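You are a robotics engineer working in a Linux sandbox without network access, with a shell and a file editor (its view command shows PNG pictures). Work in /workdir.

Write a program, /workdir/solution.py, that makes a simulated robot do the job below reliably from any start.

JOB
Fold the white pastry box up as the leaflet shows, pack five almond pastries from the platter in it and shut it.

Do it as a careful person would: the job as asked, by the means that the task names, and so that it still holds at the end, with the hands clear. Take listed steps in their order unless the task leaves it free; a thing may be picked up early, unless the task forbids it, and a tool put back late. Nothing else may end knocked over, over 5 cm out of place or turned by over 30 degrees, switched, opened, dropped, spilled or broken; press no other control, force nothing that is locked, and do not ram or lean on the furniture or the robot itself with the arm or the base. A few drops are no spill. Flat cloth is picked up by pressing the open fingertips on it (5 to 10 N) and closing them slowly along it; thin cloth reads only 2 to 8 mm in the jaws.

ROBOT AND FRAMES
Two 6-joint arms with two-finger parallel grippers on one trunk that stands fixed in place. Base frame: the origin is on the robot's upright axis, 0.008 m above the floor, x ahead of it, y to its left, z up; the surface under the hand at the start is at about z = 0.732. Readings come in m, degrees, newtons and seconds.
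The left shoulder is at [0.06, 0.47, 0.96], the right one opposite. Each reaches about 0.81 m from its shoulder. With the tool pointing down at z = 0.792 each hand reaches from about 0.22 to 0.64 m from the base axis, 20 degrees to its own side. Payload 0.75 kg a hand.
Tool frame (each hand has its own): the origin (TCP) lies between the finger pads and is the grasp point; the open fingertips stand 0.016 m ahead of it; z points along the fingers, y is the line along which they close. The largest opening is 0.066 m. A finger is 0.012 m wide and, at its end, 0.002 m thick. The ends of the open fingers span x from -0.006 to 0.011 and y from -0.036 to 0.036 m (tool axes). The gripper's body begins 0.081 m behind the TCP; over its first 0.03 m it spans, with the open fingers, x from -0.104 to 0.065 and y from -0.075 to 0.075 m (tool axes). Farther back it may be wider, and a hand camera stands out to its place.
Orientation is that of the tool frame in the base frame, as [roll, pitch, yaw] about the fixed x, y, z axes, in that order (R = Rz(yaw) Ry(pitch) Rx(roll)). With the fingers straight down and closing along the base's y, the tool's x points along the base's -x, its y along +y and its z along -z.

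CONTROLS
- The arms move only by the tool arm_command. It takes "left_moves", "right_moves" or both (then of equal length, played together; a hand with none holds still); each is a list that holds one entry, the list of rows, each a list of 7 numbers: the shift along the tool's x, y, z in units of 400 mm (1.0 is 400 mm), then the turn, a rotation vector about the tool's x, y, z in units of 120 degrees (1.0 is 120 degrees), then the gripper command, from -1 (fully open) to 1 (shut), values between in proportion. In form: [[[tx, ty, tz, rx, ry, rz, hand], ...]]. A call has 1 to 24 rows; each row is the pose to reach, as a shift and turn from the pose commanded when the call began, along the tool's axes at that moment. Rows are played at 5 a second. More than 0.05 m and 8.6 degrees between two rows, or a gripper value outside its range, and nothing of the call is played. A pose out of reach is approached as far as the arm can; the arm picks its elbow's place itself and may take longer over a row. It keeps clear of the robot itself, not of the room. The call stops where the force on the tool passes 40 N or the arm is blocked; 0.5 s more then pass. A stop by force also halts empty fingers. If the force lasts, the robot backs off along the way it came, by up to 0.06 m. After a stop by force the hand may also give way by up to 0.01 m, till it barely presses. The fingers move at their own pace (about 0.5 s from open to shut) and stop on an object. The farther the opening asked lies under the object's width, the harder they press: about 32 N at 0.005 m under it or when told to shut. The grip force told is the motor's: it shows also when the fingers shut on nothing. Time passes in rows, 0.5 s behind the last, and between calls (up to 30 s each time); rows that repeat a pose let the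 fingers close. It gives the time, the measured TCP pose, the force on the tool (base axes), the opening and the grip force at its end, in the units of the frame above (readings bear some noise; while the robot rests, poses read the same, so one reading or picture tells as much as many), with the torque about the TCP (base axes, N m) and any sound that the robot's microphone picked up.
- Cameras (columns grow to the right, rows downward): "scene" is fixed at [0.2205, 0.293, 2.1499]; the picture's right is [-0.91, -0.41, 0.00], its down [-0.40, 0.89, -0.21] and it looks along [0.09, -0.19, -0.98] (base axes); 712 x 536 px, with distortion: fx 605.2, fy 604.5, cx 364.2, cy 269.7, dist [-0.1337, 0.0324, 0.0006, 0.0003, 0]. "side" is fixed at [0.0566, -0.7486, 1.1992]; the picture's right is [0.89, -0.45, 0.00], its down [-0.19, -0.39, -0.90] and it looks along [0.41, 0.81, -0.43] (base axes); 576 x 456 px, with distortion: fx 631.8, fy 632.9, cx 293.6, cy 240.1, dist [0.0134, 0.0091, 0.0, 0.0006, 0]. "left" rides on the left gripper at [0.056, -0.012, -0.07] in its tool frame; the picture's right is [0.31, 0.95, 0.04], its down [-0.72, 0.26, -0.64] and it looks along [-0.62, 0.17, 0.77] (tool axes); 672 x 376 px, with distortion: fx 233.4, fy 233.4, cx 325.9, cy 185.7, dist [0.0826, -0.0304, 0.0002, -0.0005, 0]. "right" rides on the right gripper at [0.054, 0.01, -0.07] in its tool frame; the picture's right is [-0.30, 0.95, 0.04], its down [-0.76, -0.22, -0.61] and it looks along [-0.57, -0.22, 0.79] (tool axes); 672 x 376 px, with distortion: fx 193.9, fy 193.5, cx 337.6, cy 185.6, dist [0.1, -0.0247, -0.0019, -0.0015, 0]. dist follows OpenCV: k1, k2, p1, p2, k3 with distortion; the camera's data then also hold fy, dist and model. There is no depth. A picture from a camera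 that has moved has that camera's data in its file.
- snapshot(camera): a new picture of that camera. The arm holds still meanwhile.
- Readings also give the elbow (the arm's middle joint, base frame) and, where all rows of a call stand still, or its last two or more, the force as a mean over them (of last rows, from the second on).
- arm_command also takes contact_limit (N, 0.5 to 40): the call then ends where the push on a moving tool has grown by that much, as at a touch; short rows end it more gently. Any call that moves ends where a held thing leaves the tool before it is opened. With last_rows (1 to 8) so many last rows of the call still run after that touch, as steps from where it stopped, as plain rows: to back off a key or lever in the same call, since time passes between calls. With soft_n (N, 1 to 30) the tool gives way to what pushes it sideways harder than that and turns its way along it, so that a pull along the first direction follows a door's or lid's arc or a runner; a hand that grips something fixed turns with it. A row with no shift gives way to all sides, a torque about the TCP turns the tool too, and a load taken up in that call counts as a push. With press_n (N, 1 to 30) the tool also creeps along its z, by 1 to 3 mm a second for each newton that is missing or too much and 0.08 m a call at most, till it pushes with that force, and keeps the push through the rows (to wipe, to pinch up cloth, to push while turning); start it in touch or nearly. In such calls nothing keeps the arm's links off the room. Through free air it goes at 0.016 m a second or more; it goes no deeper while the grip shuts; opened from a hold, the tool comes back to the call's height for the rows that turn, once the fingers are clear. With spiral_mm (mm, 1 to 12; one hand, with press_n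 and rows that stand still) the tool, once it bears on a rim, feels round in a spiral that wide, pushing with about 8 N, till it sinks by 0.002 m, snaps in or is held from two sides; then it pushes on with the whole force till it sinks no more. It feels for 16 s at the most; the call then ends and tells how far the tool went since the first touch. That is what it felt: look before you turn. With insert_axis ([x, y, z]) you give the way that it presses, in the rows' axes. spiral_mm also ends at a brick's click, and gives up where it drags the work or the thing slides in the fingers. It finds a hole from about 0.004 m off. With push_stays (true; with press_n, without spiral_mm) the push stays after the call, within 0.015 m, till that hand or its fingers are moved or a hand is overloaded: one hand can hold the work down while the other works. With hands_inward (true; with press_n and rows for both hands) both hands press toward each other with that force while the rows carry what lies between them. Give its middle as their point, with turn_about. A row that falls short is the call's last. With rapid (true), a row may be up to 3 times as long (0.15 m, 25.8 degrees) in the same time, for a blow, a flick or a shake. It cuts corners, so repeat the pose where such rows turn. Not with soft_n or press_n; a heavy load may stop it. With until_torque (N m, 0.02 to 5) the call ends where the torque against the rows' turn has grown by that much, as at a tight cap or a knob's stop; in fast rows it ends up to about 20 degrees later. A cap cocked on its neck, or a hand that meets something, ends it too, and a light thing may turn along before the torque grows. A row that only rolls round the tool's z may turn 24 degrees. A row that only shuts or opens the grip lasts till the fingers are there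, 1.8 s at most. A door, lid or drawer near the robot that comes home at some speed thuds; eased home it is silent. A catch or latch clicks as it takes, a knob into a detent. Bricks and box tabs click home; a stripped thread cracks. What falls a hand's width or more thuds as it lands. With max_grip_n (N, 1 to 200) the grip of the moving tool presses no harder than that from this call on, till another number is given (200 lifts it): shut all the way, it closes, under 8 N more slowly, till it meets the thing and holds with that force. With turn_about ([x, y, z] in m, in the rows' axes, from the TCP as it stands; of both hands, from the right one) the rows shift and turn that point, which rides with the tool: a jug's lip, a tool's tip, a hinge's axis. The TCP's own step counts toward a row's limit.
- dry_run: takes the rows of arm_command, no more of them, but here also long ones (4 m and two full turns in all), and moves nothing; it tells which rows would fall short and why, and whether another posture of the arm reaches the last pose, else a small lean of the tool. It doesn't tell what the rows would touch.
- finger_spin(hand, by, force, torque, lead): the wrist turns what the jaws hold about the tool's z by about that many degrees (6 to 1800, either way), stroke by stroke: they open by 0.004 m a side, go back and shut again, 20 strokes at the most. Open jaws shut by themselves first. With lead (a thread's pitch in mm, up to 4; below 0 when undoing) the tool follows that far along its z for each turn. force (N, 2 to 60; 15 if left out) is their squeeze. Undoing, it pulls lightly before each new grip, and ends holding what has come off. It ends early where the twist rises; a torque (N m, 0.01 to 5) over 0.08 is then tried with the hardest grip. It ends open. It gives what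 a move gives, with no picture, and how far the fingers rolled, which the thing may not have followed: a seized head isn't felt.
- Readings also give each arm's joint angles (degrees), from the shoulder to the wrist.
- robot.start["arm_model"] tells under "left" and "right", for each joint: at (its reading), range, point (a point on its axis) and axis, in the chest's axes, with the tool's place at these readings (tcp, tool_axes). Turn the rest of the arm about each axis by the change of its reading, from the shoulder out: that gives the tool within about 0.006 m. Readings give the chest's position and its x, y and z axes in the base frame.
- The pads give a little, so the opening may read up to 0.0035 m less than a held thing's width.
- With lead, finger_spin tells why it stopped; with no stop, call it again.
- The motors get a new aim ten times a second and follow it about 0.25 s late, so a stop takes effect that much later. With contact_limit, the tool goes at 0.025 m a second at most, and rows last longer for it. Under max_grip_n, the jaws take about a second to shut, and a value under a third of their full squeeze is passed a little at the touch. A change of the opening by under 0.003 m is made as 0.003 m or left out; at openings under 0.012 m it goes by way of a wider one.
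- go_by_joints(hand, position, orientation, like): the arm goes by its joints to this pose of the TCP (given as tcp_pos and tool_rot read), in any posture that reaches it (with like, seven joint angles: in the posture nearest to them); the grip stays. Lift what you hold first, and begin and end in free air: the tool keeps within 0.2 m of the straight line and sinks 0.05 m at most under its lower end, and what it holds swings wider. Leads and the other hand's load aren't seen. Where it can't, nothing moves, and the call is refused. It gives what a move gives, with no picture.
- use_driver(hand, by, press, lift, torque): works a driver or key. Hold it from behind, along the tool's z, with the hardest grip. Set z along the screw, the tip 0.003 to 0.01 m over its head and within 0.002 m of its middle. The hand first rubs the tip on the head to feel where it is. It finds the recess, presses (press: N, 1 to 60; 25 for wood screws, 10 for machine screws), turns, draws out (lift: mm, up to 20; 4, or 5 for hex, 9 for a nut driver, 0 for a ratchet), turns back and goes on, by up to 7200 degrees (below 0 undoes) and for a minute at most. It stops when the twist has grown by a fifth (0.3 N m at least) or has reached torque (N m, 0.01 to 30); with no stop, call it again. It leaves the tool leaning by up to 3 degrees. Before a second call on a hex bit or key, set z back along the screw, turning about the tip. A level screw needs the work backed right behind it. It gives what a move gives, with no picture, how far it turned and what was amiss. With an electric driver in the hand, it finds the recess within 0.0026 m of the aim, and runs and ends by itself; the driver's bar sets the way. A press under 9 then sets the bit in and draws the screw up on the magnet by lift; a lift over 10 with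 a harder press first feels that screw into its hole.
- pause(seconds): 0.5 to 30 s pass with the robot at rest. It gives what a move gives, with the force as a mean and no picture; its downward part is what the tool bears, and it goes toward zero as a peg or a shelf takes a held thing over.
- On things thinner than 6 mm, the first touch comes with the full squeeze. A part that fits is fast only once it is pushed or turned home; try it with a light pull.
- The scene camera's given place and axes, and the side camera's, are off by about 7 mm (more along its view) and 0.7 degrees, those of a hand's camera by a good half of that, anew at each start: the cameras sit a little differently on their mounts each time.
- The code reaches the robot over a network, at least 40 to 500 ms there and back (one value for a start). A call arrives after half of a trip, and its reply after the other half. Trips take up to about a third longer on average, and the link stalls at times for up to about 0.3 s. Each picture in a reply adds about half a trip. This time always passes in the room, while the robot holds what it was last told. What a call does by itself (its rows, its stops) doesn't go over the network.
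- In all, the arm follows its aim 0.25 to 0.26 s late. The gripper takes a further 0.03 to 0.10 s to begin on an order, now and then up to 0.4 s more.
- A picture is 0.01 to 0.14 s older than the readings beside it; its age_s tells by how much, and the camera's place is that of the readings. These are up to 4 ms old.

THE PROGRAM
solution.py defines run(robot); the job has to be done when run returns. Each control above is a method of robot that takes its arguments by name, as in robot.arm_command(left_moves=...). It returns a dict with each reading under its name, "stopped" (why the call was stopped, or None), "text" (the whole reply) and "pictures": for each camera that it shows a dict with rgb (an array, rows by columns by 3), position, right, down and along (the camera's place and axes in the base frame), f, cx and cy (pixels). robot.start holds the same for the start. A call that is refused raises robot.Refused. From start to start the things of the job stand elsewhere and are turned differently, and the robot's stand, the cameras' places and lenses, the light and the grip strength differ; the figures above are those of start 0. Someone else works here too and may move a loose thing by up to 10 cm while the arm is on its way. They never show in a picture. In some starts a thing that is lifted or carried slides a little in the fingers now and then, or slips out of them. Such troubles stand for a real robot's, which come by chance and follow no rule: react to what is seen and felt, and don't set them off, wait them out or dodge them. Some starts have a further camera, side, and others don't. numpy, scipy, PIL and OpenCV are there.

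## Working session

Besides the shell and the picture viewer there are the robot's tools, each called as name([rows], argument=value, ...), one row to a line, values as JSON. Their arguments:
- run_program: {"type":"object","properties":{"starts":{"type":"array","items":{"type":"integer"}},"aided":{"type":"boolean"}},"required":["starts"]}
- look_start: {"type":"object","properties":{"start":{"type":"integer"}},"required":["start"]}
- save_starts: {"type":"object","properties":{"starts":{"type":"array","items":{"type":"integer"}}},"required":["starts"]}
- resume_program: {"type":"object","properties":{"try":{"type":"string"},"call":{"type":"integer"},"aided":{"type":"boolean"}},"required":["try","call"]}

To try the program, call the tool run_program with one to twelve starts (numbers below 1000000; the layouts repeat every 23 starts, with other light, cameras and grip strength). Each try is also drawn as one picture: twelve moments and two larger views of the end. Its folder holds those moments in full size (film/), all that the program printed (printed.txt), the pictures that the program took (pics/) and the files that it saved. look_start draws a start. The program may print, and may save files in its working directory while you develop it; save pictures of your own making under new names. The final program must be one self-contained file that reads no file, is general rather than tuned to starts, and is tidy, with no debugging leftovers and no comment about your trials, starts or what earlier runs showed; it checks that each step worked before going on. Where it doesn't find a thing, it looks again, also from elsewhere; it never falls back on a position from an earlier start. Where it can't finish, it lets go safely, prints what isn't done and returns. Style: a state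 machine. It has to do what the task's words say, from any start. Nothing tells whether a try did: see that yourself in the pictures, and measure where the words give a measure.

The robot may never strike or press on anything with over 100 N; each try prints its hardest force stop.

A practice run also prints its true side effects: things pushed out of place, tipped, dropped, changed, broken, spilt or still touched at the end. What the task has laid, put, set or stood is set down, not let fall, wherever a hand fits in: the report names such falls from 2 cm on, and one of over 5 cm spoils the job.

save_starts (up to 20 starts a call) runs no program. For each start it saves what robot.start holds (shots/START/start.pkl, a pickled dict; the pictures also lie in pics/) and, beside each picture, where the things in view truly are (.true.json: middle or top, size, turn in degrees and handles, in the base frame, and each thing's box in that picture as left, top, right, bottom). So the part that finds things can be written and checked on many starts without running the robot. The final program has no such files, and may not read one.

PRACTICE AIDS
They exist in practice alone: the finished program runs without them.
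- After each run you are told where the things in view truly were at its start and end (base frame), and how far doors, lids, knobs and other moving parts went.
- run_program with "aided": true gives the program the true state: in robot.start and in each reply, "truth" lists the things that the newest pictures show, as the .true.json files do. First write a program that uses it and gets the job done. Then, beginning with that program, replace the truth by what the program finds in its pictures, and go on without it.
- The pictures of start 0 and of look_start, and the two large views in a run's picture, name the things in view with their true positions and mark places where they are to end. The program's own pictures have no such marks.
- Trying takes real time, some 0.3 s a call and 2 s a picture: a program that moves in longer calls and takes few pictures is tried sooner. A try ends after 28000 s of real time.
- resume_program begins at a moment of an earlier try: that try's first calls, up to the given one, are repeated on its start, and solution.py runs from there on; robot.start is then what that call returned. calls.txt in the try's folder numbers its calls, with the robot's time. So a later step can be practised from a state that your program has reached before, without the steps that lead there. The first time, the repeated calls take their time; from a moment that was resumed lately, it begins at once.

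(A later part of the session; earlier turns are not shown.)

```bash
cd /workdir && cat src/fold.py
```

```text
FOOT = (0, -0.0931, -HALF)


def straddle(H, inner, tilt, gap, along=0.0):
    """Fingers across a crease H: the inner fingertip at (y, z) = inner, the closing line raised by tilt."""
    y, z = vec(0, cos(tilt), sin(tilt)), vec(0, sin(tilt), -cos(tilt))
    return H @ frame(tool_axes(z, y), vec(along, *inner) + y * gap / 2)


def swung(H, degrees):
    """The motion that turns things about a crease."""
    return about(H[:3, 3], H[:3, 0], degrees)


def opening(slant, depth):
    """Finger gap round a panel that meets the closing line at `slant`, its edge `depth` up the outer finger."""
    return max(CARD, (depth * cos(slant) + CARD) / sin(slant) - 0.096 * depth)


def span(a, b, step):
    """From a (left out) to b in steps no longer than step."""
    return np.linspace(a, b, int(np.ceil(abs(b - a) / step - 1e-6)) + 1)[1:]


class Folder(Mover):
    """The folds of the box."""

    def lift_ear(self, name):
        """Press beside the crease with one finger and raise the ear's end with the other."""
        arm, H, length = self.left, self.box.crease(name), PANELS[name].length
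        gap, inner, start, top = length + 0.005, (-0.005, HALF), -2.1, 46
        frames = [straddle(H, inner, tilt, gap) for tilt in (start, top)]
        path = self.approach(Task(arm, frames, OPEN)).to(straddle(H, (-0.006, 0.012), start, OPEN), step=0.02)
        path.to(straddle(H, (-0.006, HALF + 0.001), start, OPEN), step=0.004)
        path.to(straddle(H, (-0.006, HALF), start, OPEN), push=-2 * UP).to().to(frames[0], gap).to()
        self.play(path.to(push=-13 * UP).to(gap=gap - 0.012).to(rows=5), max_grip_n=7)
        inset, path = arm.gap + 0.001 - length, Path(arm)
        for tilt in span(start, top, 3.5):
            inner = (-inset - 0.004 * tilt / top, HALF)
            path.to(straddle(H, inner, tilt, arm.gap), push=-14 * UP - 4 * H[:3, 1])
        self.play(path)
        self.note('lifted', arm)
        path = Path(arm)
        for tilt in span(top, 24, 6):
            path.to(straddle(H, inner, tilt, arm.gap), push=-8 * UP)
        self.play(path.to(straddle(H, inner, 24, OPEN), OPEN, push=0, rows=2))
        self.withdraw(arm)
        self.box.angles[name] = 20

    def raise_by_ear(self, side, top=54):
        """Take the raised back ear across its width and turn the side up with it."""
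        arm, H, width = self.left, self.box.crease(side + " side"), 0.0454
        along = apply(inv(H) @ self.box.panel(side + " back ear"), (0, 0.029, 0))[0]
        F = straddle(H, (0.0023, HALF), -1, width, along)
        path = self.approach(Task(arm, [F, swung(H, top) @ F], OPEN, 20))
        path.to(shift(0.012 * UP) @ F, step=0.02).to(shift(0.003 * UP) @ F, rows=2)
        path.to(gap=width + 0.002, rows=2).to(F, width - 0.015, push=-3 * UP, rows=3).to(rows=3)
        self.play(path, max_grip_n=22)
        path = Path(arm)
        for tilt in span(0, top, 3.5):
            path.to(swung(H, tilt) @ F, push=-8 * UP)
        self.play(path.to(rows=8))
        self.note('top', arm)
        path = Path(arm)
        for tilt in span(top, top - 22, 6):
            path.to(swung(H, tilt) @ F, push=-3 * UP)
        self.play(path, max_grip_n=200)
        self.withdraw(arm, 0.06)
        self.box.angles[side + " side"] = 25

    def astride(self, name, angle, height, along=0.0):
        """Fingers astride a wall bent to angle, their tips `height` from its crease."""
        H = self.box.crease(name)
        return straddle(H, (height * cos(angle), height * sin(angle)), angle - 90, 0, along)

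    def turn_up(self, name, goal, first, room=0.0, along=0.0, hold=3.0, steepest=50):
        """One stroke: close the fingers round a panel's edge, the tool tilted by `first`, and bend it toward goal.

        `room` is how far the crease floats over the table; it is brought down as the fingers close.
        """
        arm, H, angle, length = self.left, self.box.crease(name), self.box.angles[name], PANELS[name].length
        first = max(first, angle - 90)
        depth = min((length - 0.004) * sin(angle - first), (length * sin(angle) + room - 0.002) / cos(first))
        shut = 90 if depth > 0.029 else 58

        def width(slant):
            return opening(slant, depth)

        def holding(tilt, slant):
            a = tilt + slant
            edge = length * vec(cos(a), sin(a)) + HALF * vec(sin(a), -cos(a))
            return straddle(H, edge + depth * vec(sin(tilt), -cos(tilt)), tilt, -width(slant), along)

        slant, last = angle - first, min(steepest, goal - shut + 3)
        start, wide = holding(first, slant), min(OPEN, width(slant) + 0.018)
        path = self.approach(Task(arm, [start, holding(first, shut), holding(last, shut)], wide, 10, 0.05))
        path.to(start @ shift(0, 0.002, -0.004), step=0.015).to().to(start, width(slant), rows=3)
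        path.to(push=-7 * UP)
        for s in span(slant, shut, 3.5):
            path.to(holding(first, s), max(0, width(s) - 0.010))
        self.play(path.to(gap=0, rows=2)); self.note('shut', arm)
        slant = min(np.arange(slant, 91), key=lambda s: abs(width(s) - arm.gap - 0.001) - s * 1e-7)
        path = Path(arm).to(holding(first, slant), step=0.004)
        for tilt in span(first, last, 3.5):
            path.to(holding(tilt, slant))
        self.play(path); self.note(f'top {slant:.0f}', arm)
        self.take(self.robot.pause(seconds=hold))
        path = Path(arm)
        for tilt in span(last, max(-10, 0.58 * (last + slant) - slant), 6):
            path.to(holding(tilt, slant), push=-2 * UP)
        self.play(path)
        self.withdraw(arm, min(OPEN, arm.gap + 0.022), by=0.05)
        self.box.angles[name] = 0.57 * (last + slant)

    def twist_ear(self, name, goal=150, hold=8):
        """Pinch an ear of a standing side and swing it in, leaning on it so that the box stays put."""
        arm, H, angle = self.left, self.box.crease(name), self.box.angles[name]
        up = np.sign(H[2, 0])
        F = H @ frame(tool_axes((-up, 0, 0), UP), (0.004 * up, 0.034, 0))
        path = self.approach(Task(arm, [swung(H, a) @ F for a in (angle, 65, goal)], 0.025, 20, 0.04))
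        path.to(swung(H, angle) @ F, step=0.015).to(gap=0, rows=3).to().to(push=-12 * UP)
        for a in span(angle, goal, 7):
            path.to(swung(H, a) @ F)
        self.play(path); self.note('twisted', arm)
        self.take(self.robot.pause(seconds=hold))
        path = Path(arm)
        for a in span(goal, 0.55 * goal, 7):
            path.to(swung(H, a) @ F)
        self.play(path)
        self.withdraw(arm, 0.022, by=0.04)
        self.box.angles[name] = 0.53 * goal

    def drag(self, goal):
        """Slide the empty box to another pose with the fingertips on its floor."""
        arm, options = self.left, []
        for spot in ((0, 0.03), (-0.05, 0.04), (0.05, 0.04), (0, -0.03)):
            start = straddle(self.box.pose, (spot[1] - 0.03, HALF), 0, 0.06, spot[0])
            end = goal @ inv(self.box.pose) @ start
            task = Task(arm, [start, end], 0.06, 30, 0.07)
            options.append((self.choose(arm, task.frames, 0.06, task.leans, None)[0], task))
        task = max(options, key=lambda option: option[0])[1]
        _, start, end = task.frames
        path = self.approach(task, alone=False).to(shift(0.006 * UP) @ start, step=0.02)
        self.play(path.to(start, push=-10 * UP, rows=3).to(end, step=0.008, degrees=1.5).to())
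        self.withdraw(arm, by=0.07)
        self.box.pose = goal

    def fold_side(self, side):
        name = side + " side"
        for _ in range(4):
            if self.see().angles[side + " back ear"] > 9:
                break
            self.lift_ear(side + " back ear")
        self.raise_by_ear(side)
        assert self.see().angles[name] > 10
        for _ in range(4):
            angle = self.box.angles[name]
            if angle < 75:
                self.turn_up(name, 137, 0 if angle < 45 else -12, hold=3 if angle < 45 else 12)
                self.see()

    def raise_front(self):
        """The left hand lifts the box by its near side, the right gets under the front flap and stands it up."""
        left, right, box = self.left, self.right, self.box
        hold = self.astride("near side", box.angles["near side"], 0.015, 0.0)
        lifted = swung(box.panel("flap") @ shift(0, PANELS["flap"].length, 0), -5) @ hold
        H = box.crease("front")

        def pushing(out, height):
            return straddle(H, (out, height), 0, 0, 0.07) @ frame(turn(UP, 90))

        arc = [pushing(0.103 * cos(a) - 0.010, 0.103 * sin(a) - 0.038) for a in (28, 36, 44, 52, 60)]
        arc += [pushing(0.064 * cos(a) + 0.004, 0.064 * sin(a) - 0.003) for a in (66, 74, 82, 90, 95)]
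        before, under = pushing(0.12, 0.006), pushing(0.096, 0.004)
        lifting = Task(left, [hold, lifted], 0.03, 30)
        raising = Task(right, [before, under, *arc], 0, (-25, 25, -35, 35, -45, 45), 0.04)
        self.make_room(lifting, raising)
        self.play(self.approach(lifting, alone=False).to(hold, step=0.02).to(gap=0, rows=3).to().to(lifted, step=0.008))
        self.play(self.approach(raising, alone=False).to(before, step=0.015).to(under, step=0.008)); self.note('under', left, right)
        self.play(Path(left).to(hold, rows=8).to(push=-8 * UP), Path(right).to(arc[0], rows=8)); self.note('down', left, right)
        path = Path(right)
        for F in arc[1:]:
            path.to(F, step=0.006)
        self.play(path); self.note('up', left, right)
        self.take(self.robot.pause(seconds=8))
        path = Path(right)
        for a in span(90, 48, 5):
            path.to(pushing(0.064 * cos(a) + 0.004 + 0.02 * max(0, 1 - (a - 48) / 21), 0.064 * sin(a) - 0.003))
        self.play(path)
        self.play(Path(right).to(pushing(0.12, 0.08), step=0.02))
        self.withdraw(left, 0.025)
        box.angles["front"] = 50

    def front_point(self, front, rim, inner, inset=0.0):
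        """In the front crease's (y, z): a point on the inner wall's outside, with the creases so bent."""
        box = self.box.bent({"front": front, "rim": rim, "inner": inner})
        return apply(inv(box.crease("front")) @ box.panel("inner"), (0, 0.0476 - inset, -HALF))[1:]

    def pin(self, u, v):
        """Both fingertips on the flat card, side by side across the box."""
        return self.box.pose @ frame(tool_axes(-UP, vec(1, 0, 0)), (u, v, HALF))

    def press(self, task, force):
        F = task.frames[1]
        path = self.approach(task, alone=False).to(shift(0.006 * UP) @ F, step=0.02)
        self.play(path.to(F, push=-force * UP, rows=3).to())

    def crease_front(self):
        """Pinch the inner wall and lean it over, so that both creases at the front wall's top keep a bend."""
        arm, H, angles = self.left, self.box.crease("front"), self.box.angles

        def holding(bend, depth, thick=0.0):
            tilt = max(-10, sum(bend) - 79)
            gap = opening(min(90, sum(bend) - tilt), depth) + thick
            return straddle(H, self.front_point(*bend) + depth * vec(sin(tilt), -cos(tilt)), tilt, -gap, 0.025), gap

        rest, half, full, end = [angles[name] for name in ("front", "rim", "inner")], (28, 10, 45), (14, 78, 45), (32, 48, 27)
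        start, gap = holding(rest, 0.036)
        frames = [start, holding(half, 0.036)[0], *(holding(bend, 0.052)[0] for bend in np.linspace(half, full, 5))]
        path = self.approach(Task(arm, frames, min(OPEN, gap + 0.024), 20)).to(start, step=0.015).to(gap=gap, rows=3)
        for k, bend in enumerate(np.linspace(rest, half, 14)):
            F, gap = holding(bend, 0.036)
            path.to(F, max(0, gap - 0.010), push=-k * UP)
        self.play(path.to(rows=5)); self.note('half', arm)
        path = Path(arm).to(push=0, rows=2).to(holding(half, 0.036, 0.004)[0], 0.016, rows=2)
        self.play(path.to(holding(half, 0.058, 0.004)[0], rows=4).to(push=-8 * UP, rows=2).to(holding(half, 0.058)[0], 0, rows=3).to().to()); self.note('deep', arm)
        path = Path(arm)
        for bend in np.linspace(half, full, 16):
            path.to(holding(bend, 0.056)[0], push=-13 * UP)
        self.play(path); self.note('creased', arm)
        self.take(self.robot.pause(seconds=10))
        path = Path(arm)
        for k, bend in enumerate(np.linspace(full, end, 10)):
            path.to(holding(bend, 0.052)[0], push=(k - 9) * UP)
        self.play(path)
        self.withdraw(arm, 0.028, by=0.065)
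        self.box.angles.update(front=36, rim=48, inner=27)

    def lock_front(self):
        """The left hand pins the box; the right stands the front up, rolls the inner wall over and squeezes it home."""
        arm, H, angles = self.right, self.box.crease("front"), self.box.angles

        def rolling(front, total):
            rim = np.interp(total - front, (0, 100, 180), (0, 58, 88))
            tip = self.front_point(front, rim, total - front - rim, 0.010)
            across = 0.048 * vec(cos(front), sin(front)) + (HALF, 0) - tip
            tilt = np.clip(np.degrees(np.arctan2(across[1], across[0])), -40, np.interp(total, (230, 270), (0, 4)))
            gap = across[0] / cos(tilt) if total > 150 else 0.044
            return straddle(H, tip, tilt, gap), gap

        def reached(front):
            tip = apply(inv(H) @ arm.tips, (0, -arm.gap / 2, 0))[1:] - 0.052 * vec(cos(front + 6), sin(front + 6))
            return np.degrees(np.arctan2(tip[1], tip[0])) % 360 + 2

        rest = vec(angles["front"], angles["front"] + angles["rim"] + angles["inner"])
        stages = [rest, vec(60, 150), vec(83, 150), vec(83, 165)]
        frames = [rolling(*stage)[0] for stage in stages + [(83, 195), (90, 230), (90, 273)]]
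        before = shift(0.018 * H[:3, 1]) @ frames[0]
        pinning = Task(self.left, [self.pin(0, 0.045)], 0.04, (-35,), 0.06)
        task = Task(arm, [before, *frames], 0.044, 30, 0.03)
        self.make_room(task, pinning)
        self.press(pinning, 18)
        path = self.approach(task, alone=False).to(before, step=0.012).to(frames[0], step=0.008)
        for a, b in zip(stages, stages[1:]):
            for t in span(0, 1, 4 / np.abs(b - a).max()):
                path.to(*rolling(*(a + t * (b - a))))
        self.play(path); self.note('stood', arm)
        total, force = 165, 12
        for _ in range(22):
            front = np.interp(total, (195, 220), (83, 90))
            F, gap = rolling(front, min(273, total + 7))
            squeeze = force * max(0, sin(total - 180)) / 1500
            self.play(Path(arm).to(F, max(0, gap - squeeze), -force * max(0.3, cos(total - 180)) * UP, rows=3).to())
            now = reached(front); self.note(f'{force} N {now:.0f}', arm)
            force = min(24, force + 3) if now < total + 4 else max(10, force - 7)
            total = max(now, 165)
            if arm.gap < 0.0105:
                break
        self.play(Path(arm).to(rolling(90, 273)[0], 0, push=-12 * UP, rows=3).to(rows=3)); self.note('home', arm)
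        self.play(Path(arm).to(gap=0.04, push=0, rows=4).to(rows=4)); self.note('open', arm)
        self.box.angles.update(front=90, rim=90, inner=90)

    def on_front(self, tilt, height=0.007, gap=0.0097):
        """Fingers astride the double front wall, the outer one on its outside."""
        return straddle(self.box.crease("front"), (HALF, height), tilt, -gap)

    def seat_front(self):
        """Press on top of the front wall so that its tabs go right into their slots."""
        F = self.pin(0, -0.0868) @ shift(0, 0, -0.051)
        self.press(Task(self.left, [F], 0.06, 20, 0.03), 10); self.note('top', self.left)
        self.play(Path(self.left).to(push=-18 * UP, rows=2).to(rows=3)); self.note('top', self.left)
        self.play(Path(self.left).to(push=-28 * UP, rows=2).to(rows=8)); self.note('top', self.left)
        self.withdraw(self.left, by=0.04)

    def carry(self, pose):
        """With the front wall in the right hand, slide the box and tip it on its front edge."""
        self.box.pose = pose
        tilt = -5 if pose[2, 1] > 0.05 else 6
        self.play(Path(self.right).to(self.on_front(tilt), push=-9 * UP, step=0.008, degrees=3).to())

    def present(self, task, flat):
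        """Hold the box tipped forward, where the left hand can do a task on its lid."""
        places = [(np.linalg.norm((x, y, 4 * a, 2 * tip)) / 250,
                   shift(x / 1000, y / 1000, 0) @ flat @ about(FOOT, UP, a) @ about(FOOT, (1, 0, 0), tip))
                  for x in range(-60, 61, 20) for y in (-30, 0, 30) for a in (-12, 0, 12) for tip in (10, 19, 28)]
        goal = self.best_place([task, Task(self.right, [self.on_front(-5)], 0.01, 0, 0)], places)
        if goal is None:
            raise Trouble("there is no room to fold the lid")
        P('present', mm(goal[:3, 3]), rotvec(goal[:3, :3]).round())
        self.carry(goal)

    def fold_aloft(self, name, flat, goal=140, hold=10):
        """Close the fingers round a panel of the raised lid and turn it over its crease."""
        arm, angle, length = self.left, self.box.angles[name], PANELS[name].length
        along = apply(inv(self.box.crease(name)) @ self.box.panel("lid"), (0, 0.1, 0))[0]
        depth, slant = 0.031, 50
        first, last = angle - slant, goal - 87

        def holding(tilt, slant):
            a = tilt + slant
            edge = length * vec(cos(a), sin(a)) + HALF * vec(sin(a), -cos(a))
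            return straddle(self.box.crease(name), edge + depth * vec(sin(tilt), -cos(tilt)), tilt, -opening(slant, depth), along)

        def plan():
            H = self.box.crease(name)
            wide = straddle(H, (0.002, 0.006), angle - 30, OPEN, along)
            return Task(arm, [wide, holding(first, slant), holding(first, 90), holding(last, 90)], OPEN, 40, 0.045 * H[:3, 2])

        self.present(plan(), flat); self.see(); self.note('tipped', self.right)
        task = plan()
        path = self.approach(task, alone=False).to(task.frames[1], step=0.012).to(task.frames[2], opening(slant, depth), rows=5)
        self.play(path); self.note('astride', arm, self.right); path = Path(arm)
        for s in span(slant, 90, 3.5):
            path.to(holding(first, s), max(0, opening(s, depth) - 0.010))
        self.play(path.to(gap=0, rows=2)); self.note('shut', arm, self.right); path = Path(arm)
        for tilt in span(first, last, 4.5):
            path.to(holding(tilt, 90))
        self.play(path); self.note('top', arm, self.right)
        self.take(self.robot.pause(seconds=hold))
        path = Path(arm)
        for tilt in span(last, 0.58 * goal - 90, 6):
            path.to(holding(tilt, 90))
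        self.play(path.to(gap=0.03, rows=3).to().to(path.end[0] @ shift(0, 0, -0.055), step=0.015))
        self.box.angles[name] = 0.57 * goal

    def behind_lid(self, back, lid, reach=0.153, off=0.0):
        """Fingertips on the lid's outside, `reach` from its crease, with the back wall and the lid so bent."""
        point = apply(self.box.bent({"back": back, "lid": lid}).panel("lid"), (0, reach, -HALF - off))
        lean = np.interp(back + lid, (85, 170), (50, 22))
        axes = self.box.pose[:3, :3] @ turn((1, 0, 0), -lean) @ tool_axes(-UP, vec(1, 0, 0))
        return frame(axes, point) @ shift(0.0049 * np.interp(back + lid + lean, (170, 190), (1, -1)), 0, 0)

    def raise_lid(self):
        """The right hand pins the floor; the left lifts the lid by a wing, gets behind it and stands it up."""
        arm, box = self.left, self.box
        pinning = Task(self.right, [self.pin(0, 0.0)], 0.04, (30,), 0.06)
        H, options = box.crease("back"), []
        for wing in ("near wing", "far wing"):
            F = self.astride(wing, box.angles[wing], 0.010, apply(inv(box.crease(wing)) @ box.panel("lid"), (0, 0.1, 0))[0])
            options.append(Task(arm, [F, swung(H, 54) @ F], 0.03, 20, 0.05))
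        lifting = max(options, key=lambda task: self.choose(arm, task.frames, task.gap, task.leans, box)[0])
        self.make_room(pinning, lifting)
        self.press(pinning, 15)
        F, path = lifting.frames[1], self.approach(lifting, alone=False)
        path.to(F, step=0.015).to(gap=0, rows=3).to()
        for a in [*span(0, 54, 4), *[54] * 10, *span(54, 26, 4)]:
            path.to(swung(H, a) @ F)
        self.play(path); self.note('lifted', arm)
        self.withdraw(arm, 0.025, by=0.05)
        box.angles["back"] = 18
        start, lid = self.see().angles["back"], self.box.angles["lid"]
        arc = [self.behind_lid(a, lid, off=0.020 * np.tan(np.radians(max(0, 55 - a - lid)))) for a in span(start - 7, 88, 4)]
        arc += [self.behind_lid(90, lid + a) for a in (4, 8, 12, 16)]
        path = self.approach(Task(arm, arc, 0.04, 0, -0.04 * arc[0][:3, 2]), alone=False)
        for k, F in enumerate(arc):
            path.to(F, step=0.012)
            if k % 4 == 0: self.play(path); self.note('arc', arm); path = Path(arm)
        self.play(path.to()); self.note('up', arm)
        self.take(self.robot.pause(seconds=10))
        path = Path(arm)
        for a in span(100, 48, 5):
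            path.to(self.behind_lid(a, lid))
        self.play(path.to(path.end[0] @ shift(0, 0, -0.05), step=0.02))
        self.withdraw(self.right)
        self.box.angles["back"] = 54

    def before_front(self, v, height):
        """Fingertips side by side, coming from in front of the box."""
        return self.box.pose @ frame(turn((1, 0, 0), 45) @ tool_axes(-UP, vec(1, 0, 0)), (0, v, height)) @ shift(-0.0049, 0, 0)

    def press_over(self, name, goal=160, hold=10):
        """Take a standing wing by its edge and carry that over toward the lid, leaning on it."""
        arm, H, angle = self.left, self.box.crease(name), self.box.angles[name]
        along, reach = apply(inv(H) @ self.box.panel("lid"), (0, 0.1, 0))[0], PANELS[name].length - 0.007

        def holding(a):
            return straddle(H, reach * vec(cos(a), sin(a)), np.interp(a, (50, 90, 145), (-15, 0, 46)), 0, along)

        path = self.approach(Task(arm, [holding(a) for a in (angle, 110, goal)], 0.03, 20, 0.04))
        path.to(holding(angle), step=0.015).to().to(gap=0, rows=3).to(rows=4).to(push=-8 * UP)
        for a in span(angle, goal, 5):
            path.to(holding(a), push=-np.interp(a, (90, 130), (8, 14)) * UP)
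        self.play(path.to(), max_grip_n=12); self.note('over', arm)
        for force in (18, 22, 26):
            if arm.tips[2, 3] > arm.aim[2, 3] + 0.0015:
                self.play(Path(arm).to(push=-force * UP, rows=2).to()); self.note('more', arm)
        self.take(self.robot.pause(seconds=hold))
        path = Path(arm)
        for a in span(goal, 0.59 * goal, 6):
            path.to(holding(a), push=-np.interp(a, (100, 160), (2, 12)) * UP)
        self.play(path, max_grip_n=200)
        self.withdraw(arm, 0.025, by=0.04)
        self.box.angles[name] = 0.59 * goal

    def shut_lid(self):
        """The left hand swings the lid over; the right backs the box and then tucks the flap in."""
        left, right, angles = self.left, self.right, self.box.angles

        def pushing(lid):
            return self.behind_lid(90, lid, np.interp(lid, (25, 56), (0.055, 0.135)))

        def on_flap(lid, flap, off=0.0):
            box = self.box.bent({"back": 90, "lid": lid, "flap": flap})
            return self.before_front(*apply(inv(box.pose) @ box.panel("flap"), (0, 0.025, -HALF - off))[1:])

        stop, clear = self.before_front(-0.095, 0.04), self.before_front(-0.135, 0.075)
        arc = [self.behind_lid(a, angles["lid"], np.interp(a, (45, 80), (0.15, 0.055))) for a in span(angles["back"] - 12, 90, 4)]
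        arc += [pushing(a) for a in span(angles["lid"], 56, 3)]
        swinging = Task(left, [*arc[::4], pushing(90)], 0.04, 0, -0.04 * arc[0][:3, 2], False)
        tucking = Task(right, [stop, clear, on_flap(72, 104)], 0.04, 0, -0.03 * stop[:3, 2])
        self.make_room(swinging, tucking)
        self.play(self.approach(tucking, alone=False).to(stop, step=0.01))
        path = self.approach(swinging, alone=False)
        for k, F in enumerate(arc):
            path.to(F, step=0.012)
            if k % 4 == 0: self.play(path); self.note('arc', left); path = Path(left)
        self.play(path.to()); self.note('half', left, right)
        path = Path(left)
        for a in span(56, 72, 3):
            path.to(pushing(a), push=-2 * UP)
        self.play(path.to()); self.note('over', left, right)
        self.play(Path(left).to(pushing(80), push=-4 * UP, rows=6).to()); self.note('in', left, right)
        self.play(Path(right).to(push=0, rows=2).to(self.before_front(-0.13, 0.07), step=0.012)); self.note('out', left, right)
        self.play(Path(left).to(pushing(90), push=-8 * UP, rows=8).to(push=-16 * UP, rows=3).to(rows=5)); self.note('shut', left)
        self.take(self.robot.pause(seconds=15))
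        self.withdraw(left, by=0.11)
        angles.update(back=90, lid=90)
```

```bash
cd /workdir && cat src/dev.py exp/model.py exp/common.py exp/e8.py exp/e9.py exp/e10.py; cat tools/mx.sh tools/mock.py tools/out.sh
```

```text
import pickle, json, time, traceback
np.set_printoptions(precision=4, suppress=True, linewidth=160)
_out = open('out.txt', 'w')
def P(*a): print(*a, file=_out, flush=True)
def I(x): return ','.join(str(int(round(v))) for v in x)
def mm(x): return (np.asarray(x) * 1000).round(1)

class Spy:
    def __init__(s, robot):
        s.r = robot; s.start = robot.start; s.Refused = robot.Refused; s.n = 0; s.T = {}; s.all = []; s.upd(robot.start)
    def upd(s, o):
        s.o = {**s.__dict__.get("o", {}), **o}; s.now = {}; s.all = o.get('truth') or []
        for t in s.all:
            if 'box' in t['name']: s.T[t['name'][17:]] = t; s.now[t['name'][17:]] = t
        for k, t in list(s.now.items()):
            side = k.split(' ')[0] + ' side'
            if k.endswith('ear') and side not in s.now and '' in s.T:
                a = np.array(t['axis']); a = a * np.sign(a[2] + 1e-9); y = s.T['']['yaw']
                if a[2] > .1: s.T[side] = dict(now=float(np.degrees(np.arctan2(a[2], (a[0] * cos(y) + a[1] * sin(y)) * (1 if 'right' in k else -1)))))
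    def __getattr__(s, name):
        def f(**kw):
            s.n += 1; o = getattr(s.r, name)(**kw); s.upd(o)
            extra = [l for l in o['text'].split('\n') if l and not l.startswith(('stops so', 'time_s', 'left_', 'right_', 'chest', 'left joints', 'right joints'))]
            if extra and name != 'snapshot': P('   !', s.n, *extra)
            return o
        return f
    def box(s):
        t = s.T['']; yaw = t['yaw']
        if 'left side' in s.now and 'right side' in s.now:
            d = np.array(s.now['right side']['pivot']) - s.now['left side']['pivot']; yaw = np.degrees(np.arctan2(d[1], d[0]))
        return frame(turn(UP, yaw), t['centre'])
    def angles(s):
        last = s.__dict__.setdefault('last', {}); new = {k: t['now'] for k, t in sorted(s.T.items()) if abs(t.get('now', 0) - last.get(k, 0)) > 1.4}; last.update(new)
        return ' '.join(f"{''.join(w[0] for w in k.split())}={a:.0f}" for k, a in new.items())
    def say(s, tag, *arms):
        B = s.box(); b = s.T['']; bs = f"B{I(B[:3,3]*1000)} {b['yaw']:.0f}/{b['tilt']}"
        P(f'{s.n:3d} {tag}', *[f"{a.name[0]}{I((inv(B)@a.tips)[:3,3]*1000)} e{I(B[:3,:3].T@(a.tips[:3,3]-a.aim[:3,3])*1000)} F{I(a.force)} g{a.gap*1000:.0f}/{a.grip:.0f}" for a in arms],
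          bs * (bs != s.__dict__.get('bs')), s.angles()); s.bs = bs

def D6(x): return frame(Rotation.from_rotvec(x[:3], degrees=True).as_matrix(), np.array(x[3:]) / 1000)

NAMES = {'front wall': 'front', 'wall top': 'rim', 'inner wall': 'inner', 'back wall': 'back', 'lid': 'lid', 'lid flap': 'flap'}
for _a, _b in (('left', 'near'), ('right', 'far')):
    for _c, _d in (('side', 'side'), ('front ear', 'front ear'), ('back ear', 'back ear'), ('lid wing', 'wing')): NAMES[f'{_a} {_c}'] = f'{_b} {_d}'
def true_box(s, z=None):
    box = Box(s.box(), {NAMES[k]: t['now'] for k, t in s.T.items() if k in NAMES})
    A = [(apply(inv(box.pose), box.crease(NAMES[k])[:3, 3]), t['pivot']) for k, t in s.now.items() if k in NAMES] + [(np.zeros(3), s.T['']['centre'])]
    if len(A) > 3:
        a, b = (np.array([complex(*x[i][:2]) for x in A]) for i in (0, 1))
        r = ((b - b.mean()) * (a - a.mean()).conj()).sum(); r /= abs(r); c = b.mean() - r * a.mean()
        box.pose = frame(turn(UP, np.degrees(np.angle(r))), (c.real, c.imag, box.pose[2, 3]))
    if z and s.T['']['centre'][2] > z + .006:
        a, b = (np.array([x[i] for x in A]) for i in (0, 1)); R = Rotation.align_vectors(b - b.mean(0), a - a.mean(0))[0].as_matrix()
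        box.pose = frame(R, b.mean(0) - R @ a.mean(0))
    elif z: box.pose[2, 3] = z
    return box
MODEL = {'left': {'at': [52.01, 17.61, 0.0, 77.26, 0.05, 85.93, 51.91], 'range': [[-175.0, 175.0], [-104.0, 70.0], [0.0, 0.0], [2.0, 178.0], [-175.0, 175.0], [-105.0, 126.0], [-175.0, 175.0]], 'point': [[0.06, 0.47, -0.0481], [0.06, 0.47, 0.0], [0.06, 0.47, 0.0], [0.1508, 0.3537, 0.2679], [0.2735, 0.1967, 0.2509], [0.3348, 0.1182, 0.2425], [0.3338, 0.1192, 0.1377]], 'axis': [[0.0, 0.0, -1.0], [0.7881, 0.6155, 0.0], [0.0, 0.0, 0.0], [0.7881, 0.6155, 0.0], [-0.6133, 0.7853, 0.0849], [0.7881, 0.6156, -0.0009], [0.0093, -0.0103, 0.9999]], 'slides': [False, False, False, False, False, False, False], 'tcp': [0.333, 0.1202, 0.0427], 'tool_axes': [[-1.0, 0.0009, 0.0085], [0.001, 0.9999, 0.0103], [-0.0085, 0.0103, -0.9999]]}, 'right': {'at': [40.64, 7.6, 0.0, 86.35, 0.05, 86.64, 40.59], 'range': [[-175.0, 175.0], [-104.0, 70.0], [0.0, 0.0], [2.0, 178.0], [-175.0, 175.0], [-105.0, 126.0], [-175.0, 175.0]], 'point': [[0.06, -0.47, -0.048], [0.06, -0.47, 0.0], [0.06, -0.47, 0.0], [0.1349, -0.4057, 0.2895], [0.2863, -0.2758, 0.2757], [0.362, -0.2108, 0.2689], [0.3611, -0.2114, 0.1641]], 'axis': [[0.0, 0.0, 1.0], [-0.6513, 0.7588, 0.0], [0.0, 0.0, 0.0], [-0.6513, 0.7588, 0.0], [0.757, 0.6498, -0.0688], [-0.6513, 0.7588, 0.0008], [-0.0083, -0.0061, -0.9999]], 'slides': [False, False, False, False, False, False, False], 'tcp': [0.3604, -0.212, 0.0691], 'tool_axes': [[-1.0, -0.0001, 0.0076], [-0.0001, 1.0, -0.0061], [-0.0076, -0.0061, -1.0]]}}

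class X(Folder):
    def __init__(x, robot):
        x.s = Spy(robot)
        if 'arm_model' not in robot.start or 'left' not in robot.start.get('pictures', {}) or 'right' not in robot.start['pictures']:
            x.s.start = dict(robot.start); x.s.start['arm_model'] = MODEL
            x.s.start['pictures'] = {h: x.s.snapshot(camera=h)['pictures'][h] for h in HANDS}
        super().__init__(x.s); x.L = L = x.left; x.R = R = x.right
        L.offset = vec(0.62, 0.07, 0.14, -1.72, -0.26, 0.89); L.mount = D6([0.24, -0.54, -0.01, 1.56, 4.57, -2.75]) @ L.mount
        R.offset = vec(1.8, .3, -.3, -3.7, -.8, -4.2)
        for a in x.arms:
            if a.name in globals().get('STILL', ''): a.told = a.command(a.tips, np.zeros(3))
            else: x.jump(a, a.angles(shift(0, 0, .012) @ a.pose))
        x.table = .7399; x.see()
        if 'Mock' in str(x.s.r):
            import os; x.box.angles.update({n: a for n in PANELS for k, a in json.loads(os.environ.get('A', '{}')).items() if n.endswith(k)})
            if 'B' in os.environ: x.box.pose[:2, 3] = eval(os.environ['B'])
        x.origin = frame(p=(.411, .2, .7414)); x.things = [block(frame(turn(UP, 145), (.49, -.202, .74)), (-.073, -.165, 0), (.073, .165, .03))]
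    def do(x, f, *a, **k):
        for i in range(3):
            try: f(*a, **k); return x.see()
            except Cramped as c: P('drag to', mm(c.args[0][:2, 3]), rotvec(c.args[0][:3, :3])[2].round()); x.drag(c.args[0]); x.see()
        raise Trouble('cramped')
    def see(x):
        if x.box and 'Mock' in str(x.s.r): return x.box
        x.take(x.s.pause(seconds=1)); x.look('scene'); x.box = true_box(x.s, 0.7414); x.note('see'); return x.box
    def note(x, tag, *arms): x.s.say(tag, *arms)
    def go(x, tag, *paths, **k): x.play(*paths, **k); x.note(tag, *[p.arm for p in paths])

def run(robot):
    try: main(X(robot))
    except Exception: P(traceback.format_exc()[-500:])
STILL='right'
def main(x):
    R=x.R; L=x.L
    def ang(tag=''):
        a=[x.s.T[k]['now'] for k in ('front wall','wall top','inner wall')]
        b=x.box.bent(dict(zip(('front','rim','inner'),a)))
        P('      ',a,round(sum(a),1),'tab',mm(apply(inv(b.pose)@b.panel('inner'),(0,.0507,0)))[1:], x.s.T['left side']['now'].__round__(1))
    ang()
    for i in range(2): x.take(x.s.pause(seconds=3)); x.look('scene'); ang()
    x.see(); H=x.box.crease('front')
    F0=straddle(H,(-0.004,0.007),0,0)
    R.grasp=min((grasp(f,l) for f in (0,1) for l in range(-30,31,10)), key=lambda G: np.linalg.norm(rotvec((inv(F0@G)@R.pose)[:3,:3])))
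    R.aim=R.tips
    def at(gap,z,tilt=0): return straddle(H,(0.002,z),tilt,-gap)
    def go(tag,p): x.go(tag,p); ang()
    go('low',Path(R).to(at(.034,.008),.034,push=-8*UP,rows=4).to(rows=3))
    go('sq',Path(R).to(at(.010,.009,-4),0,rows=6).to(rows=5))
    for t in (2,8):
        go(f'tilt {t}',Path(R).to(at(R.gap,.007,t),push=-8*UP,rows=4).to(rows=5))
    for g,f in ((200,20),(16,20),(12,24)):
        x.go(f'grip {g} {f}',Path(R).to(push=-f*UP,rows=4).to(rows=8),max_grip_n=g); ang()
    x.go(f'grip',Path(R).to(push=-8*UP,rows=4).to(rows=4),max_grip_n=200); ang()
    best=None
    for u in (-.1,-.08,.08,.1):
      for yaw in range(0,180,30):
        for az in range(0,360,30):
          for lean in (20,35,45):
            F=x.box.pose@frame(turn((cos(az),sin(az),0),lean)@turn(UP,yaw)@DOWN,(u,-.086,.054))
            w=x.choose(L,[shift(.02*UP)@F,F],0.0,(0,),x.box,x.aside(L))
            if best is None or w[1]-lean/100>best[0]: best=(w[1]-lean/100,w[1],u,yaw,az,lean,F)
    P(best[:-1]); F=best[-1]
    x.play(Path(L).to(gap=0,rows=3))
    x.go('over',x.approach(Task(L,[F],0,0,.02),alone=False).to(shift(.004*UP)@F,step=.01).to(rows=2))
    for f in (6,14,22,28):
        go(f'press {f}',Path(L).to(F,push=-f*UP,rows=3).to(rows=3))
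    x.withdraw(L,by=.03)
    go('open',Path(R).to(push=0,rows=4).to(straddle(H,(-.0033,.01),0,0),.03,rows=4).to(rows=5))
    for i in range(3): x.take(x.s.pause(seconds=5)); x.look('scene'); ang()
    x.look('right')
def main(x):
    R=x.R; L=x.L
    R.aim=R.tips
    x.go('up',Path(R).to(shift(0,0,.06)@R.aim,step=.012).to(rows=4))
    x.travel(R,R.angles(frame(DOWN,(.35,-.25,.92))))
    x.see()
    x.do(x.seat_front)
    x.do(x.twist_ear,'near back ear',160)
    x.do(x.twist_ear,'far back ear',150)
    x.travel(L,L.angles(frame(DOWN,(.3,.6,1.05))))
    P('ready',x.s.n)
    flat=x.box.pose; F=x.on_front(0)
    x.go('pinch',x.approach(Task(R,[F,x.on_front(-33)],.03,20),alone=False).to(F,step=.012).to(push=-3*UP).to(gap=0,rows=3).to().to(push=-10*UP))
    for name in ('far wing','near wing','flap'):
        t=time.time(); x.fold_aloft(name,flat); x.look('scene'); x.note('t %.0f'%(time.time()-t))
        x.travel(L,L.angles(frame(DOWN,(.3,.6,1.1))))
    x.carry(flat); x.note('down',R)
    x.withdraw(R,.03); x.see()
def main(x):
    R=x.R; L=x.L
    for k,a in (('left lid wing',83),('right lid wing',77)): x.s.T.setdefault(k,dict(now=a))
    x.see(); flat=x.box.pose; F=x.on_front(0)
    x.go('pinch',x.approach(Task(R,[F,x.on_front(-33)],.03,20),alone=False).to(F,step=.012).to(push=-3*UP).to(gap=0,rows=3).to().to(push=-10*UP))
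    x.fold_aloft('flap',flat,118,2); x.look('left'); x.note('flap')
    x.s.T.setdefault('lid flap',dict(now=80))
    x.travel(L,L.angles(frame(DOWN,(.3,.5,1.0))))
    x.carry(flat); x.withdraw(R,.03); x.see()
    x.do(x.press_over,'flap',165); x.do(x.press_over,'near wing',156); x.do(x.press_over,'far wing',156)
    x.do(x.raise_lid)
    P('raised',x.s.n)
    x.do(x.shut_lid)
    x.look('left'); x.note('l'); x.look('right'); x.note('r')
    x.take(x.s.pause(seconds=20)); x.look('left'); x.note('l'); x.see()
#!/bin/bash
/workdir/tools/mk.sh src/base.py src/kin.py src/view.py src/arm.py src/box.py src/room.py src/fold.py src/dev.py exp/model.py exp/common.py "$@"
"""ideal-kinematics mock: catches python errors only"""
import sys,os,pickle,runpy,json,copy
exec(open('/workdir/tools/lib.py').read())
class Mock:
    class Refused(Exception): pass
    def __init__(s,i):
        s.start=start(i); s.c=chains(s.start); s.T={h:readT(s.start,h)@shift(0,0,-TIP) for h in HANDS}; s.g={h:.066 for h in HANDS}; s.t=0; s.n=0
        d=json.load(open(f'/workdir/shots/{i}/pics/000_scene.true.json')); s.truth=d if isinstance(d,list) else d['things']; s.start['truth']=s.truth
        for t in s.truth:
            for k,a in json.loads(os.environ.get('A','{}')).items():
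                if t['name'].endswith(k): t['now']=a
    def rep(s):
        s.n+=1; o=dict(stopped=None,text='',truth=s.truth,time_s=s.t)
        for h in HANDS:
            T=s.T[h]; q=s.c[h].inverse(T@shift(0,0,TIP))
            o.update({h+'_tcp_pos':T[:3,3].tolist(),h+'_tool_rot':Rotation.from_matrix(T[:3,:3]).as_euler('xyz',degrees=True).tolist(),h+'_joint angles':np.insert(q,2,0).tolist(),h+'_finger_gap':s.g[h],h+'_finger_force':10.,h+'_ft_force':[0,0,10.],h+'_torque':[0,0,0.]})
        return o
    def arm_command(s,left_moves=None,right_moves=None,**k):
        for h,m in zip(HANDS,(left_moves,right_moves)):
            if m:
                assert len(m[0])<=24; r=np.array(m[0][-1]); n=len(m[0])
                s.T[h]=s.T[h]@frame(Rotation.from_rotvec(r[3:6]*120,degrees=True).as_matrix(),r[:3]*.4); s.g[h]=(1-r[6])*.033
        s.t+=n*.2+.8; return s.rep()
    def go_by_joints(s,hand,position,orientation,like=None):
        s.T[hand]=frame(Rotation.from_euler('xyz',orientation,degrees=True).as_matrix(),position); s.t+=2; return s.rep()
    def pause(s,seconds): s.t+=seconds; return s.rep()
    def snapshot(s,camera): s.t+=.4; return dict(pictures={camera:s.start['pictures'][camera]},text='',stopped=None,truth=s.truth)
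if __name__=='__main__':
    os.makedirs('/tmp/mock',exist_ok=True); os.chdir('/tmp/mock'); m=Mock(int(sys.argv[1]) if len(sys.argv)>1 else 2)
    runpy.run_path('/workdir/solution.py')['run'](m); print('mock ok',m.n,'calls',round(m.t),'s')
#!/bin/bash
cd /workdir; date; n=$(ls runs | tail -1 | cut -d_ -f1); for d in runs/${n}_*; do echo $d; cat $d/out.txt; done
```

```bash
cd /workdir; tools/out.sh | tail -70; ls runs/055_start2 runs/055_start2/film; cat runs/053_start2/out.txt | tail -50
```

```text
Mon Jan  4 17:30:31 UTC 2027
runs/055_start2
  6 see B391,91,741 1/0 fw=89 iw=91 lbe=83 ls=91 rbe=79 rs=92 wt=88
  8 see  llw=83 rlw=77
 10 pinch r0,-86,2 e-1,0,-5 F13,17,10 g8/23 B391,88,741 1/0 
present [371.4  88.9 757.5] [10.  0.  1.]
 13 see B375,80,761 1/12 bw=-2
 13 tipped r0,-84,-17 e3,-5,-5 F11,11,3 g8/23  
 15 astride l0,321,50 e0,1,0 F-7,-2,2 g28/0 r0,-84,-17 e2,-5,-5 F10,10,3 g8/23 B374,80,761 1/12 
 16 shut l0,317,68 e0,2,-1 F6,4,-7 g7/5 r0,-85,-15 e2,-4,-5 F9,9,4 g9/23 B373,81,759 1/11 l=3 lf=24
 17 top l0,301,71 e1,0,1 F-8,7,3 g2/23 r0,-85,-14 e1,-4,-5 F8,9,2 g9/23 B373,81,758 1/10 lf=117
 20 flap B373,81,758 1/11 l=-1 lf=66 rfe=90
 25 see B388,94,741 2/0 bw=-0
 28 over l0,281,5 e-2,0,-2 F-4,2,12 g6/12  lf=167
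 33 see B388,96,741 2/0 lf=98
 36 over l-74,242,12 e0,2,-3 F-7,4,11 g4/14  llw=159
 41 see B387,97,741 2/0 llw=94
 44 over l75,240,10 e-4,2,-5 F7,-2,8 g5/14 B386,98,741 3/0 rlw=160
 49 see B383,99,741 2/0 rlw=92
 54 lifted l-105,220,75 e0,0,0 F7,-6,-2 g2/23 B383,100,741 2/0 bw=42 iw=93 l=9 rs=89 wt=86
 57 see  bw=12 rbe=86
 61 arc l-1,298,34 e-1,4,-1 F1,5,5 g40/0  bw=6 lbe=86 l=-2 lf=131
 62 arc l-3,274,92 e-3,1,-2 F7,3,-7 g40/1  bw=15 l=1 lf=122
 63 arc l0,235,141 e-1,0,-1 F-1,1,-7 g40/0  lf=101
 64 arc l0,188,175 e1,1,-1 F0,2,-7 g40/0 B384,100,741 2/0 
 65 arc l0,135,193 e1,1,-1 F-3,1,-3 g40/0  
 66 arc l0,80,199 e1,1,1 F-9,5,0 g40/0  
 67 arc l0,32,187 e1,1,1 F-7,6,1 g40/0  
 68 up l0,32,186 e1,1,1 F-9,5,0 g40/0  
 73 see B384,101,741 2/0 
raised 73
 77 arc l1,294,20 e-2,0,0 F3,2,4 g40/0 B384,100,741 2/0 
 78 arc l-2,281,70 e-3,1,-2 F8,2,-8 g40/0 B385,99,743 2/1 l=3
 79 arc l-1,253,115 e-3,1,-2 F2,2,-7 g40/0 B384,100,745 2/2 l=7
 80 arc l1,195,122 e1,1,0 F-7,2,2 g40/0 B385,104,757 2/10 bw=36 l=8
 81 arc l-2,138,91 e2,3,0 F-7,6,4 g40/0 B387,105,770 1/18 l=6
 82 arc l1,116,84 e4,8,0 F-4,10,-1 g40/0 B387,96,758 1/7 bw=79 lbe=89 l=-23 rbe=89
 83 arc l1,104,85 e5,10,-4 F-1,12,-5 g40/0 B387,94,753 1/6 bw=90 l=-30
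 84 arc l0,103,85 e8,15,-4 F-9,21,4 g40/0 B392,90,750 1/5 lbe=96 l=-25 rbe=95
 85 arc l0,69,84 e6,6,1 F-1,8,-4 g40/0 B391,94,769 2/17 lbe=107 ls=89 l=17 rbe=107
 86 arc l0,54,91 e14,15,8 F-8,27,13 g40/0 B399,85,781 1/26 lbe=117 l=30 rbe=117
   ! 87 stopped in row 4 (left hand): the force on the tool passed its limit at 40 N (the readings are from after the stop); the commanded pose is now the measured one
on.py", line 1160, in do
    try: f(*a, **k); return x.see()
         ~^^^^^^^^^
  File "solution.py", line 1069, in shut_lid
    if k % 4 == 0: self.play(path); self.note('arc', left); path = Path(left)
                   ~~~~~~~~~^^^^^^
  File "solution.py", line 362, in play
    raise Trouble(str(reply["stopped"]))
<run_path>.Trouble: stopped in row 4 (left hand): the force on the tool passed its limit at 40 N (the readings are from after the stop); the commanded pose is now the measured one

runs/055_start2:
calls.txt
film
film.png
out.txt
pics
printed.txt
solution.py

runs/055_start2/film:
00_836s.png
01_836s.png
02_842s.png
03_844s.png
04_857s.png
05_888s.png
06_920s.png
07_950s.png
08_980s.png
09_1005s.png
10_1047s.png
11_1079s.png
  6 see B391,91,741 1/0 fw=89 iw=91 lbe=83 ls=91 rbe=79 rs=92 wt=88
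  8 see  llw=83 rlw=77
 10 pinch r0,-86,3 e-2,-2,-5 F-7,-9,8 g8/23 B390,87,741 1/0 
present [371.4  88.9 757.5] [10.  0.  1.]
 13 see B374,80,761 1/12 bw=-2
 13 tipped r0,-84,-17 e2,-4,-5 F10,11,2 g8/23  
 15 astride l0,320,51 e0,1,0 F-6,-1,4 g28/0 r-1,-84,-17 e2,-4,-5 F9,10,3 g8/22  
 16 shut l1,315,70 e-1,1,-1 F4,3,-6 g2/20 r-1,-84,-14 e-1,-3,-5 F8,9,3 g9/24 B372,82,758 0/11 l=3 lf=33
 17 top l-1,301,72 e1,1,1 F-8,8,3 g2/20 r0,-84,-14 e-1,-3,-5 F8,9,3 g9/23  lf=117
 20 flap B372,82,759 0/11 l=-1 lf=66 rfe=90
 25 see B389,95,741 2/0 bw=-0
 28 over l-77,241,12 e-2,1,2 F-9,2,13 g5/23 B388,95,741 2/0 llw=155
 33 see  llw=94
 36 over l83,242,19 e2,1,8 F0,2,19 g3/23 B387,94,741 3/0 rlw=138
 41 see B386,94,741 3/0 rlw=84
 46 lifted l-107,221,75 e-1,0,0 F6,-7,-2 g2/22  bw=18 iw=93 l=11 rs=89 wt=86
 49 see  bw=11 rbe=86
 53 arc l3,305,40 e1,12,0 F1,19,8 g40/0  lbe=86 l=2
 54 arc l-2,273,99 e-1,2,0 F8,1,-5 g40/0 B387,93,741 3/0 bw=26 l=8
 55 arc l0,233,144 e0,1,-2 F0,2,-7 g40/0  bw=40 l=11
 56 arc l1,185,177 e2,1,-1 F2,3,-6 g40/0  bw=54 l=13
 57 arc l1,133,196 e2,2,1 F-8,5,1 g40/0  bw=70
 58 arc l1,77,198 e2,1,1 F-8,5,0 g40/0  bw=86
 59 arc l2,30,185 e2,1,1 F-8,8,2 g40/0  bw=90 l=26
 60 up l2,29,184 e2,1,1 F-7,6,2 g40/0  
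 65 see B388,95,741 3/0 bw=42 l=11
raised 65
 70 arc l0,243,130 e-1,1,0 F2,1,6 g40/0  
 71 arc l2,193,152 e1,1,0 F-6,2,2 g40/0  
 72 arc l2,141,131 e1,1,0 F-7,4,3 g40/0 B388,91,741 3/0 bw=64 l=13
 73 arc l1,106,100 e1,2,0 F-8,4,3 g40/0  bw=78 l=14 rbe=89
 74 arc l1,86,99 e1,2,0 F-4,4,-2 g40/0  bw=88 l=16
 75 arc l2,72,100 e1,3,-2 F0,3,-7 g40/0 B387,91,743 3/1 bw=90 l=24 rbe=90
 76 arc l2,35,100 e2,3,1 F-8,8,3 g40/0 B388,96,762 3/13 lbe=90 l=42
 77 arc l2,-6,107 e1,2,1 F-8,9,1 g40/0 B387,96,761 3/12 l=54 rlw=87
 78 half l2,-17,110 e1,2,0 F-9,9,2 g40/0 r0,-101,19 e0,-2,-3 F-7,-7,4 g40/0 B387,95,756 3/9 l=56
 80 over l1,-21,92 e1,2,-2 F-9,8,3 g40/0 r-2,-122,70 e-2,0,-2 F7,7,-7 g40/0 B388,78,741 3/0 l=70
 81 tucked l2,-55,91 e0,2,-3 F-8,9,2 g40/0 r0,-88,78 e-3,7,3 F-9,-10,3 g40/0 B385,113,741 2/0 l=75 lf=70
 82 in l2,-61,71 e-1,3,-5 F-8,9,3 g40/0 r-3,-92,61 e-6,9,4 F1,2,4 g40/0  l=82 lf=62
 83 out l2,-61,71 e-1,3,-5 F-8,9,1 g40/0 r3,-142,80 e-1,0,-2 F9,8,-6 g40/0  
 84 shut l1,-62,56 e0,2,3 F2,1,22 g40/0 B386,111,741 2/0 l=88 lf=4
 88 see B386,110,741 3/0 l=73 lf=23
 89 l  
 90 r  
 92 l  
 94 see  
```

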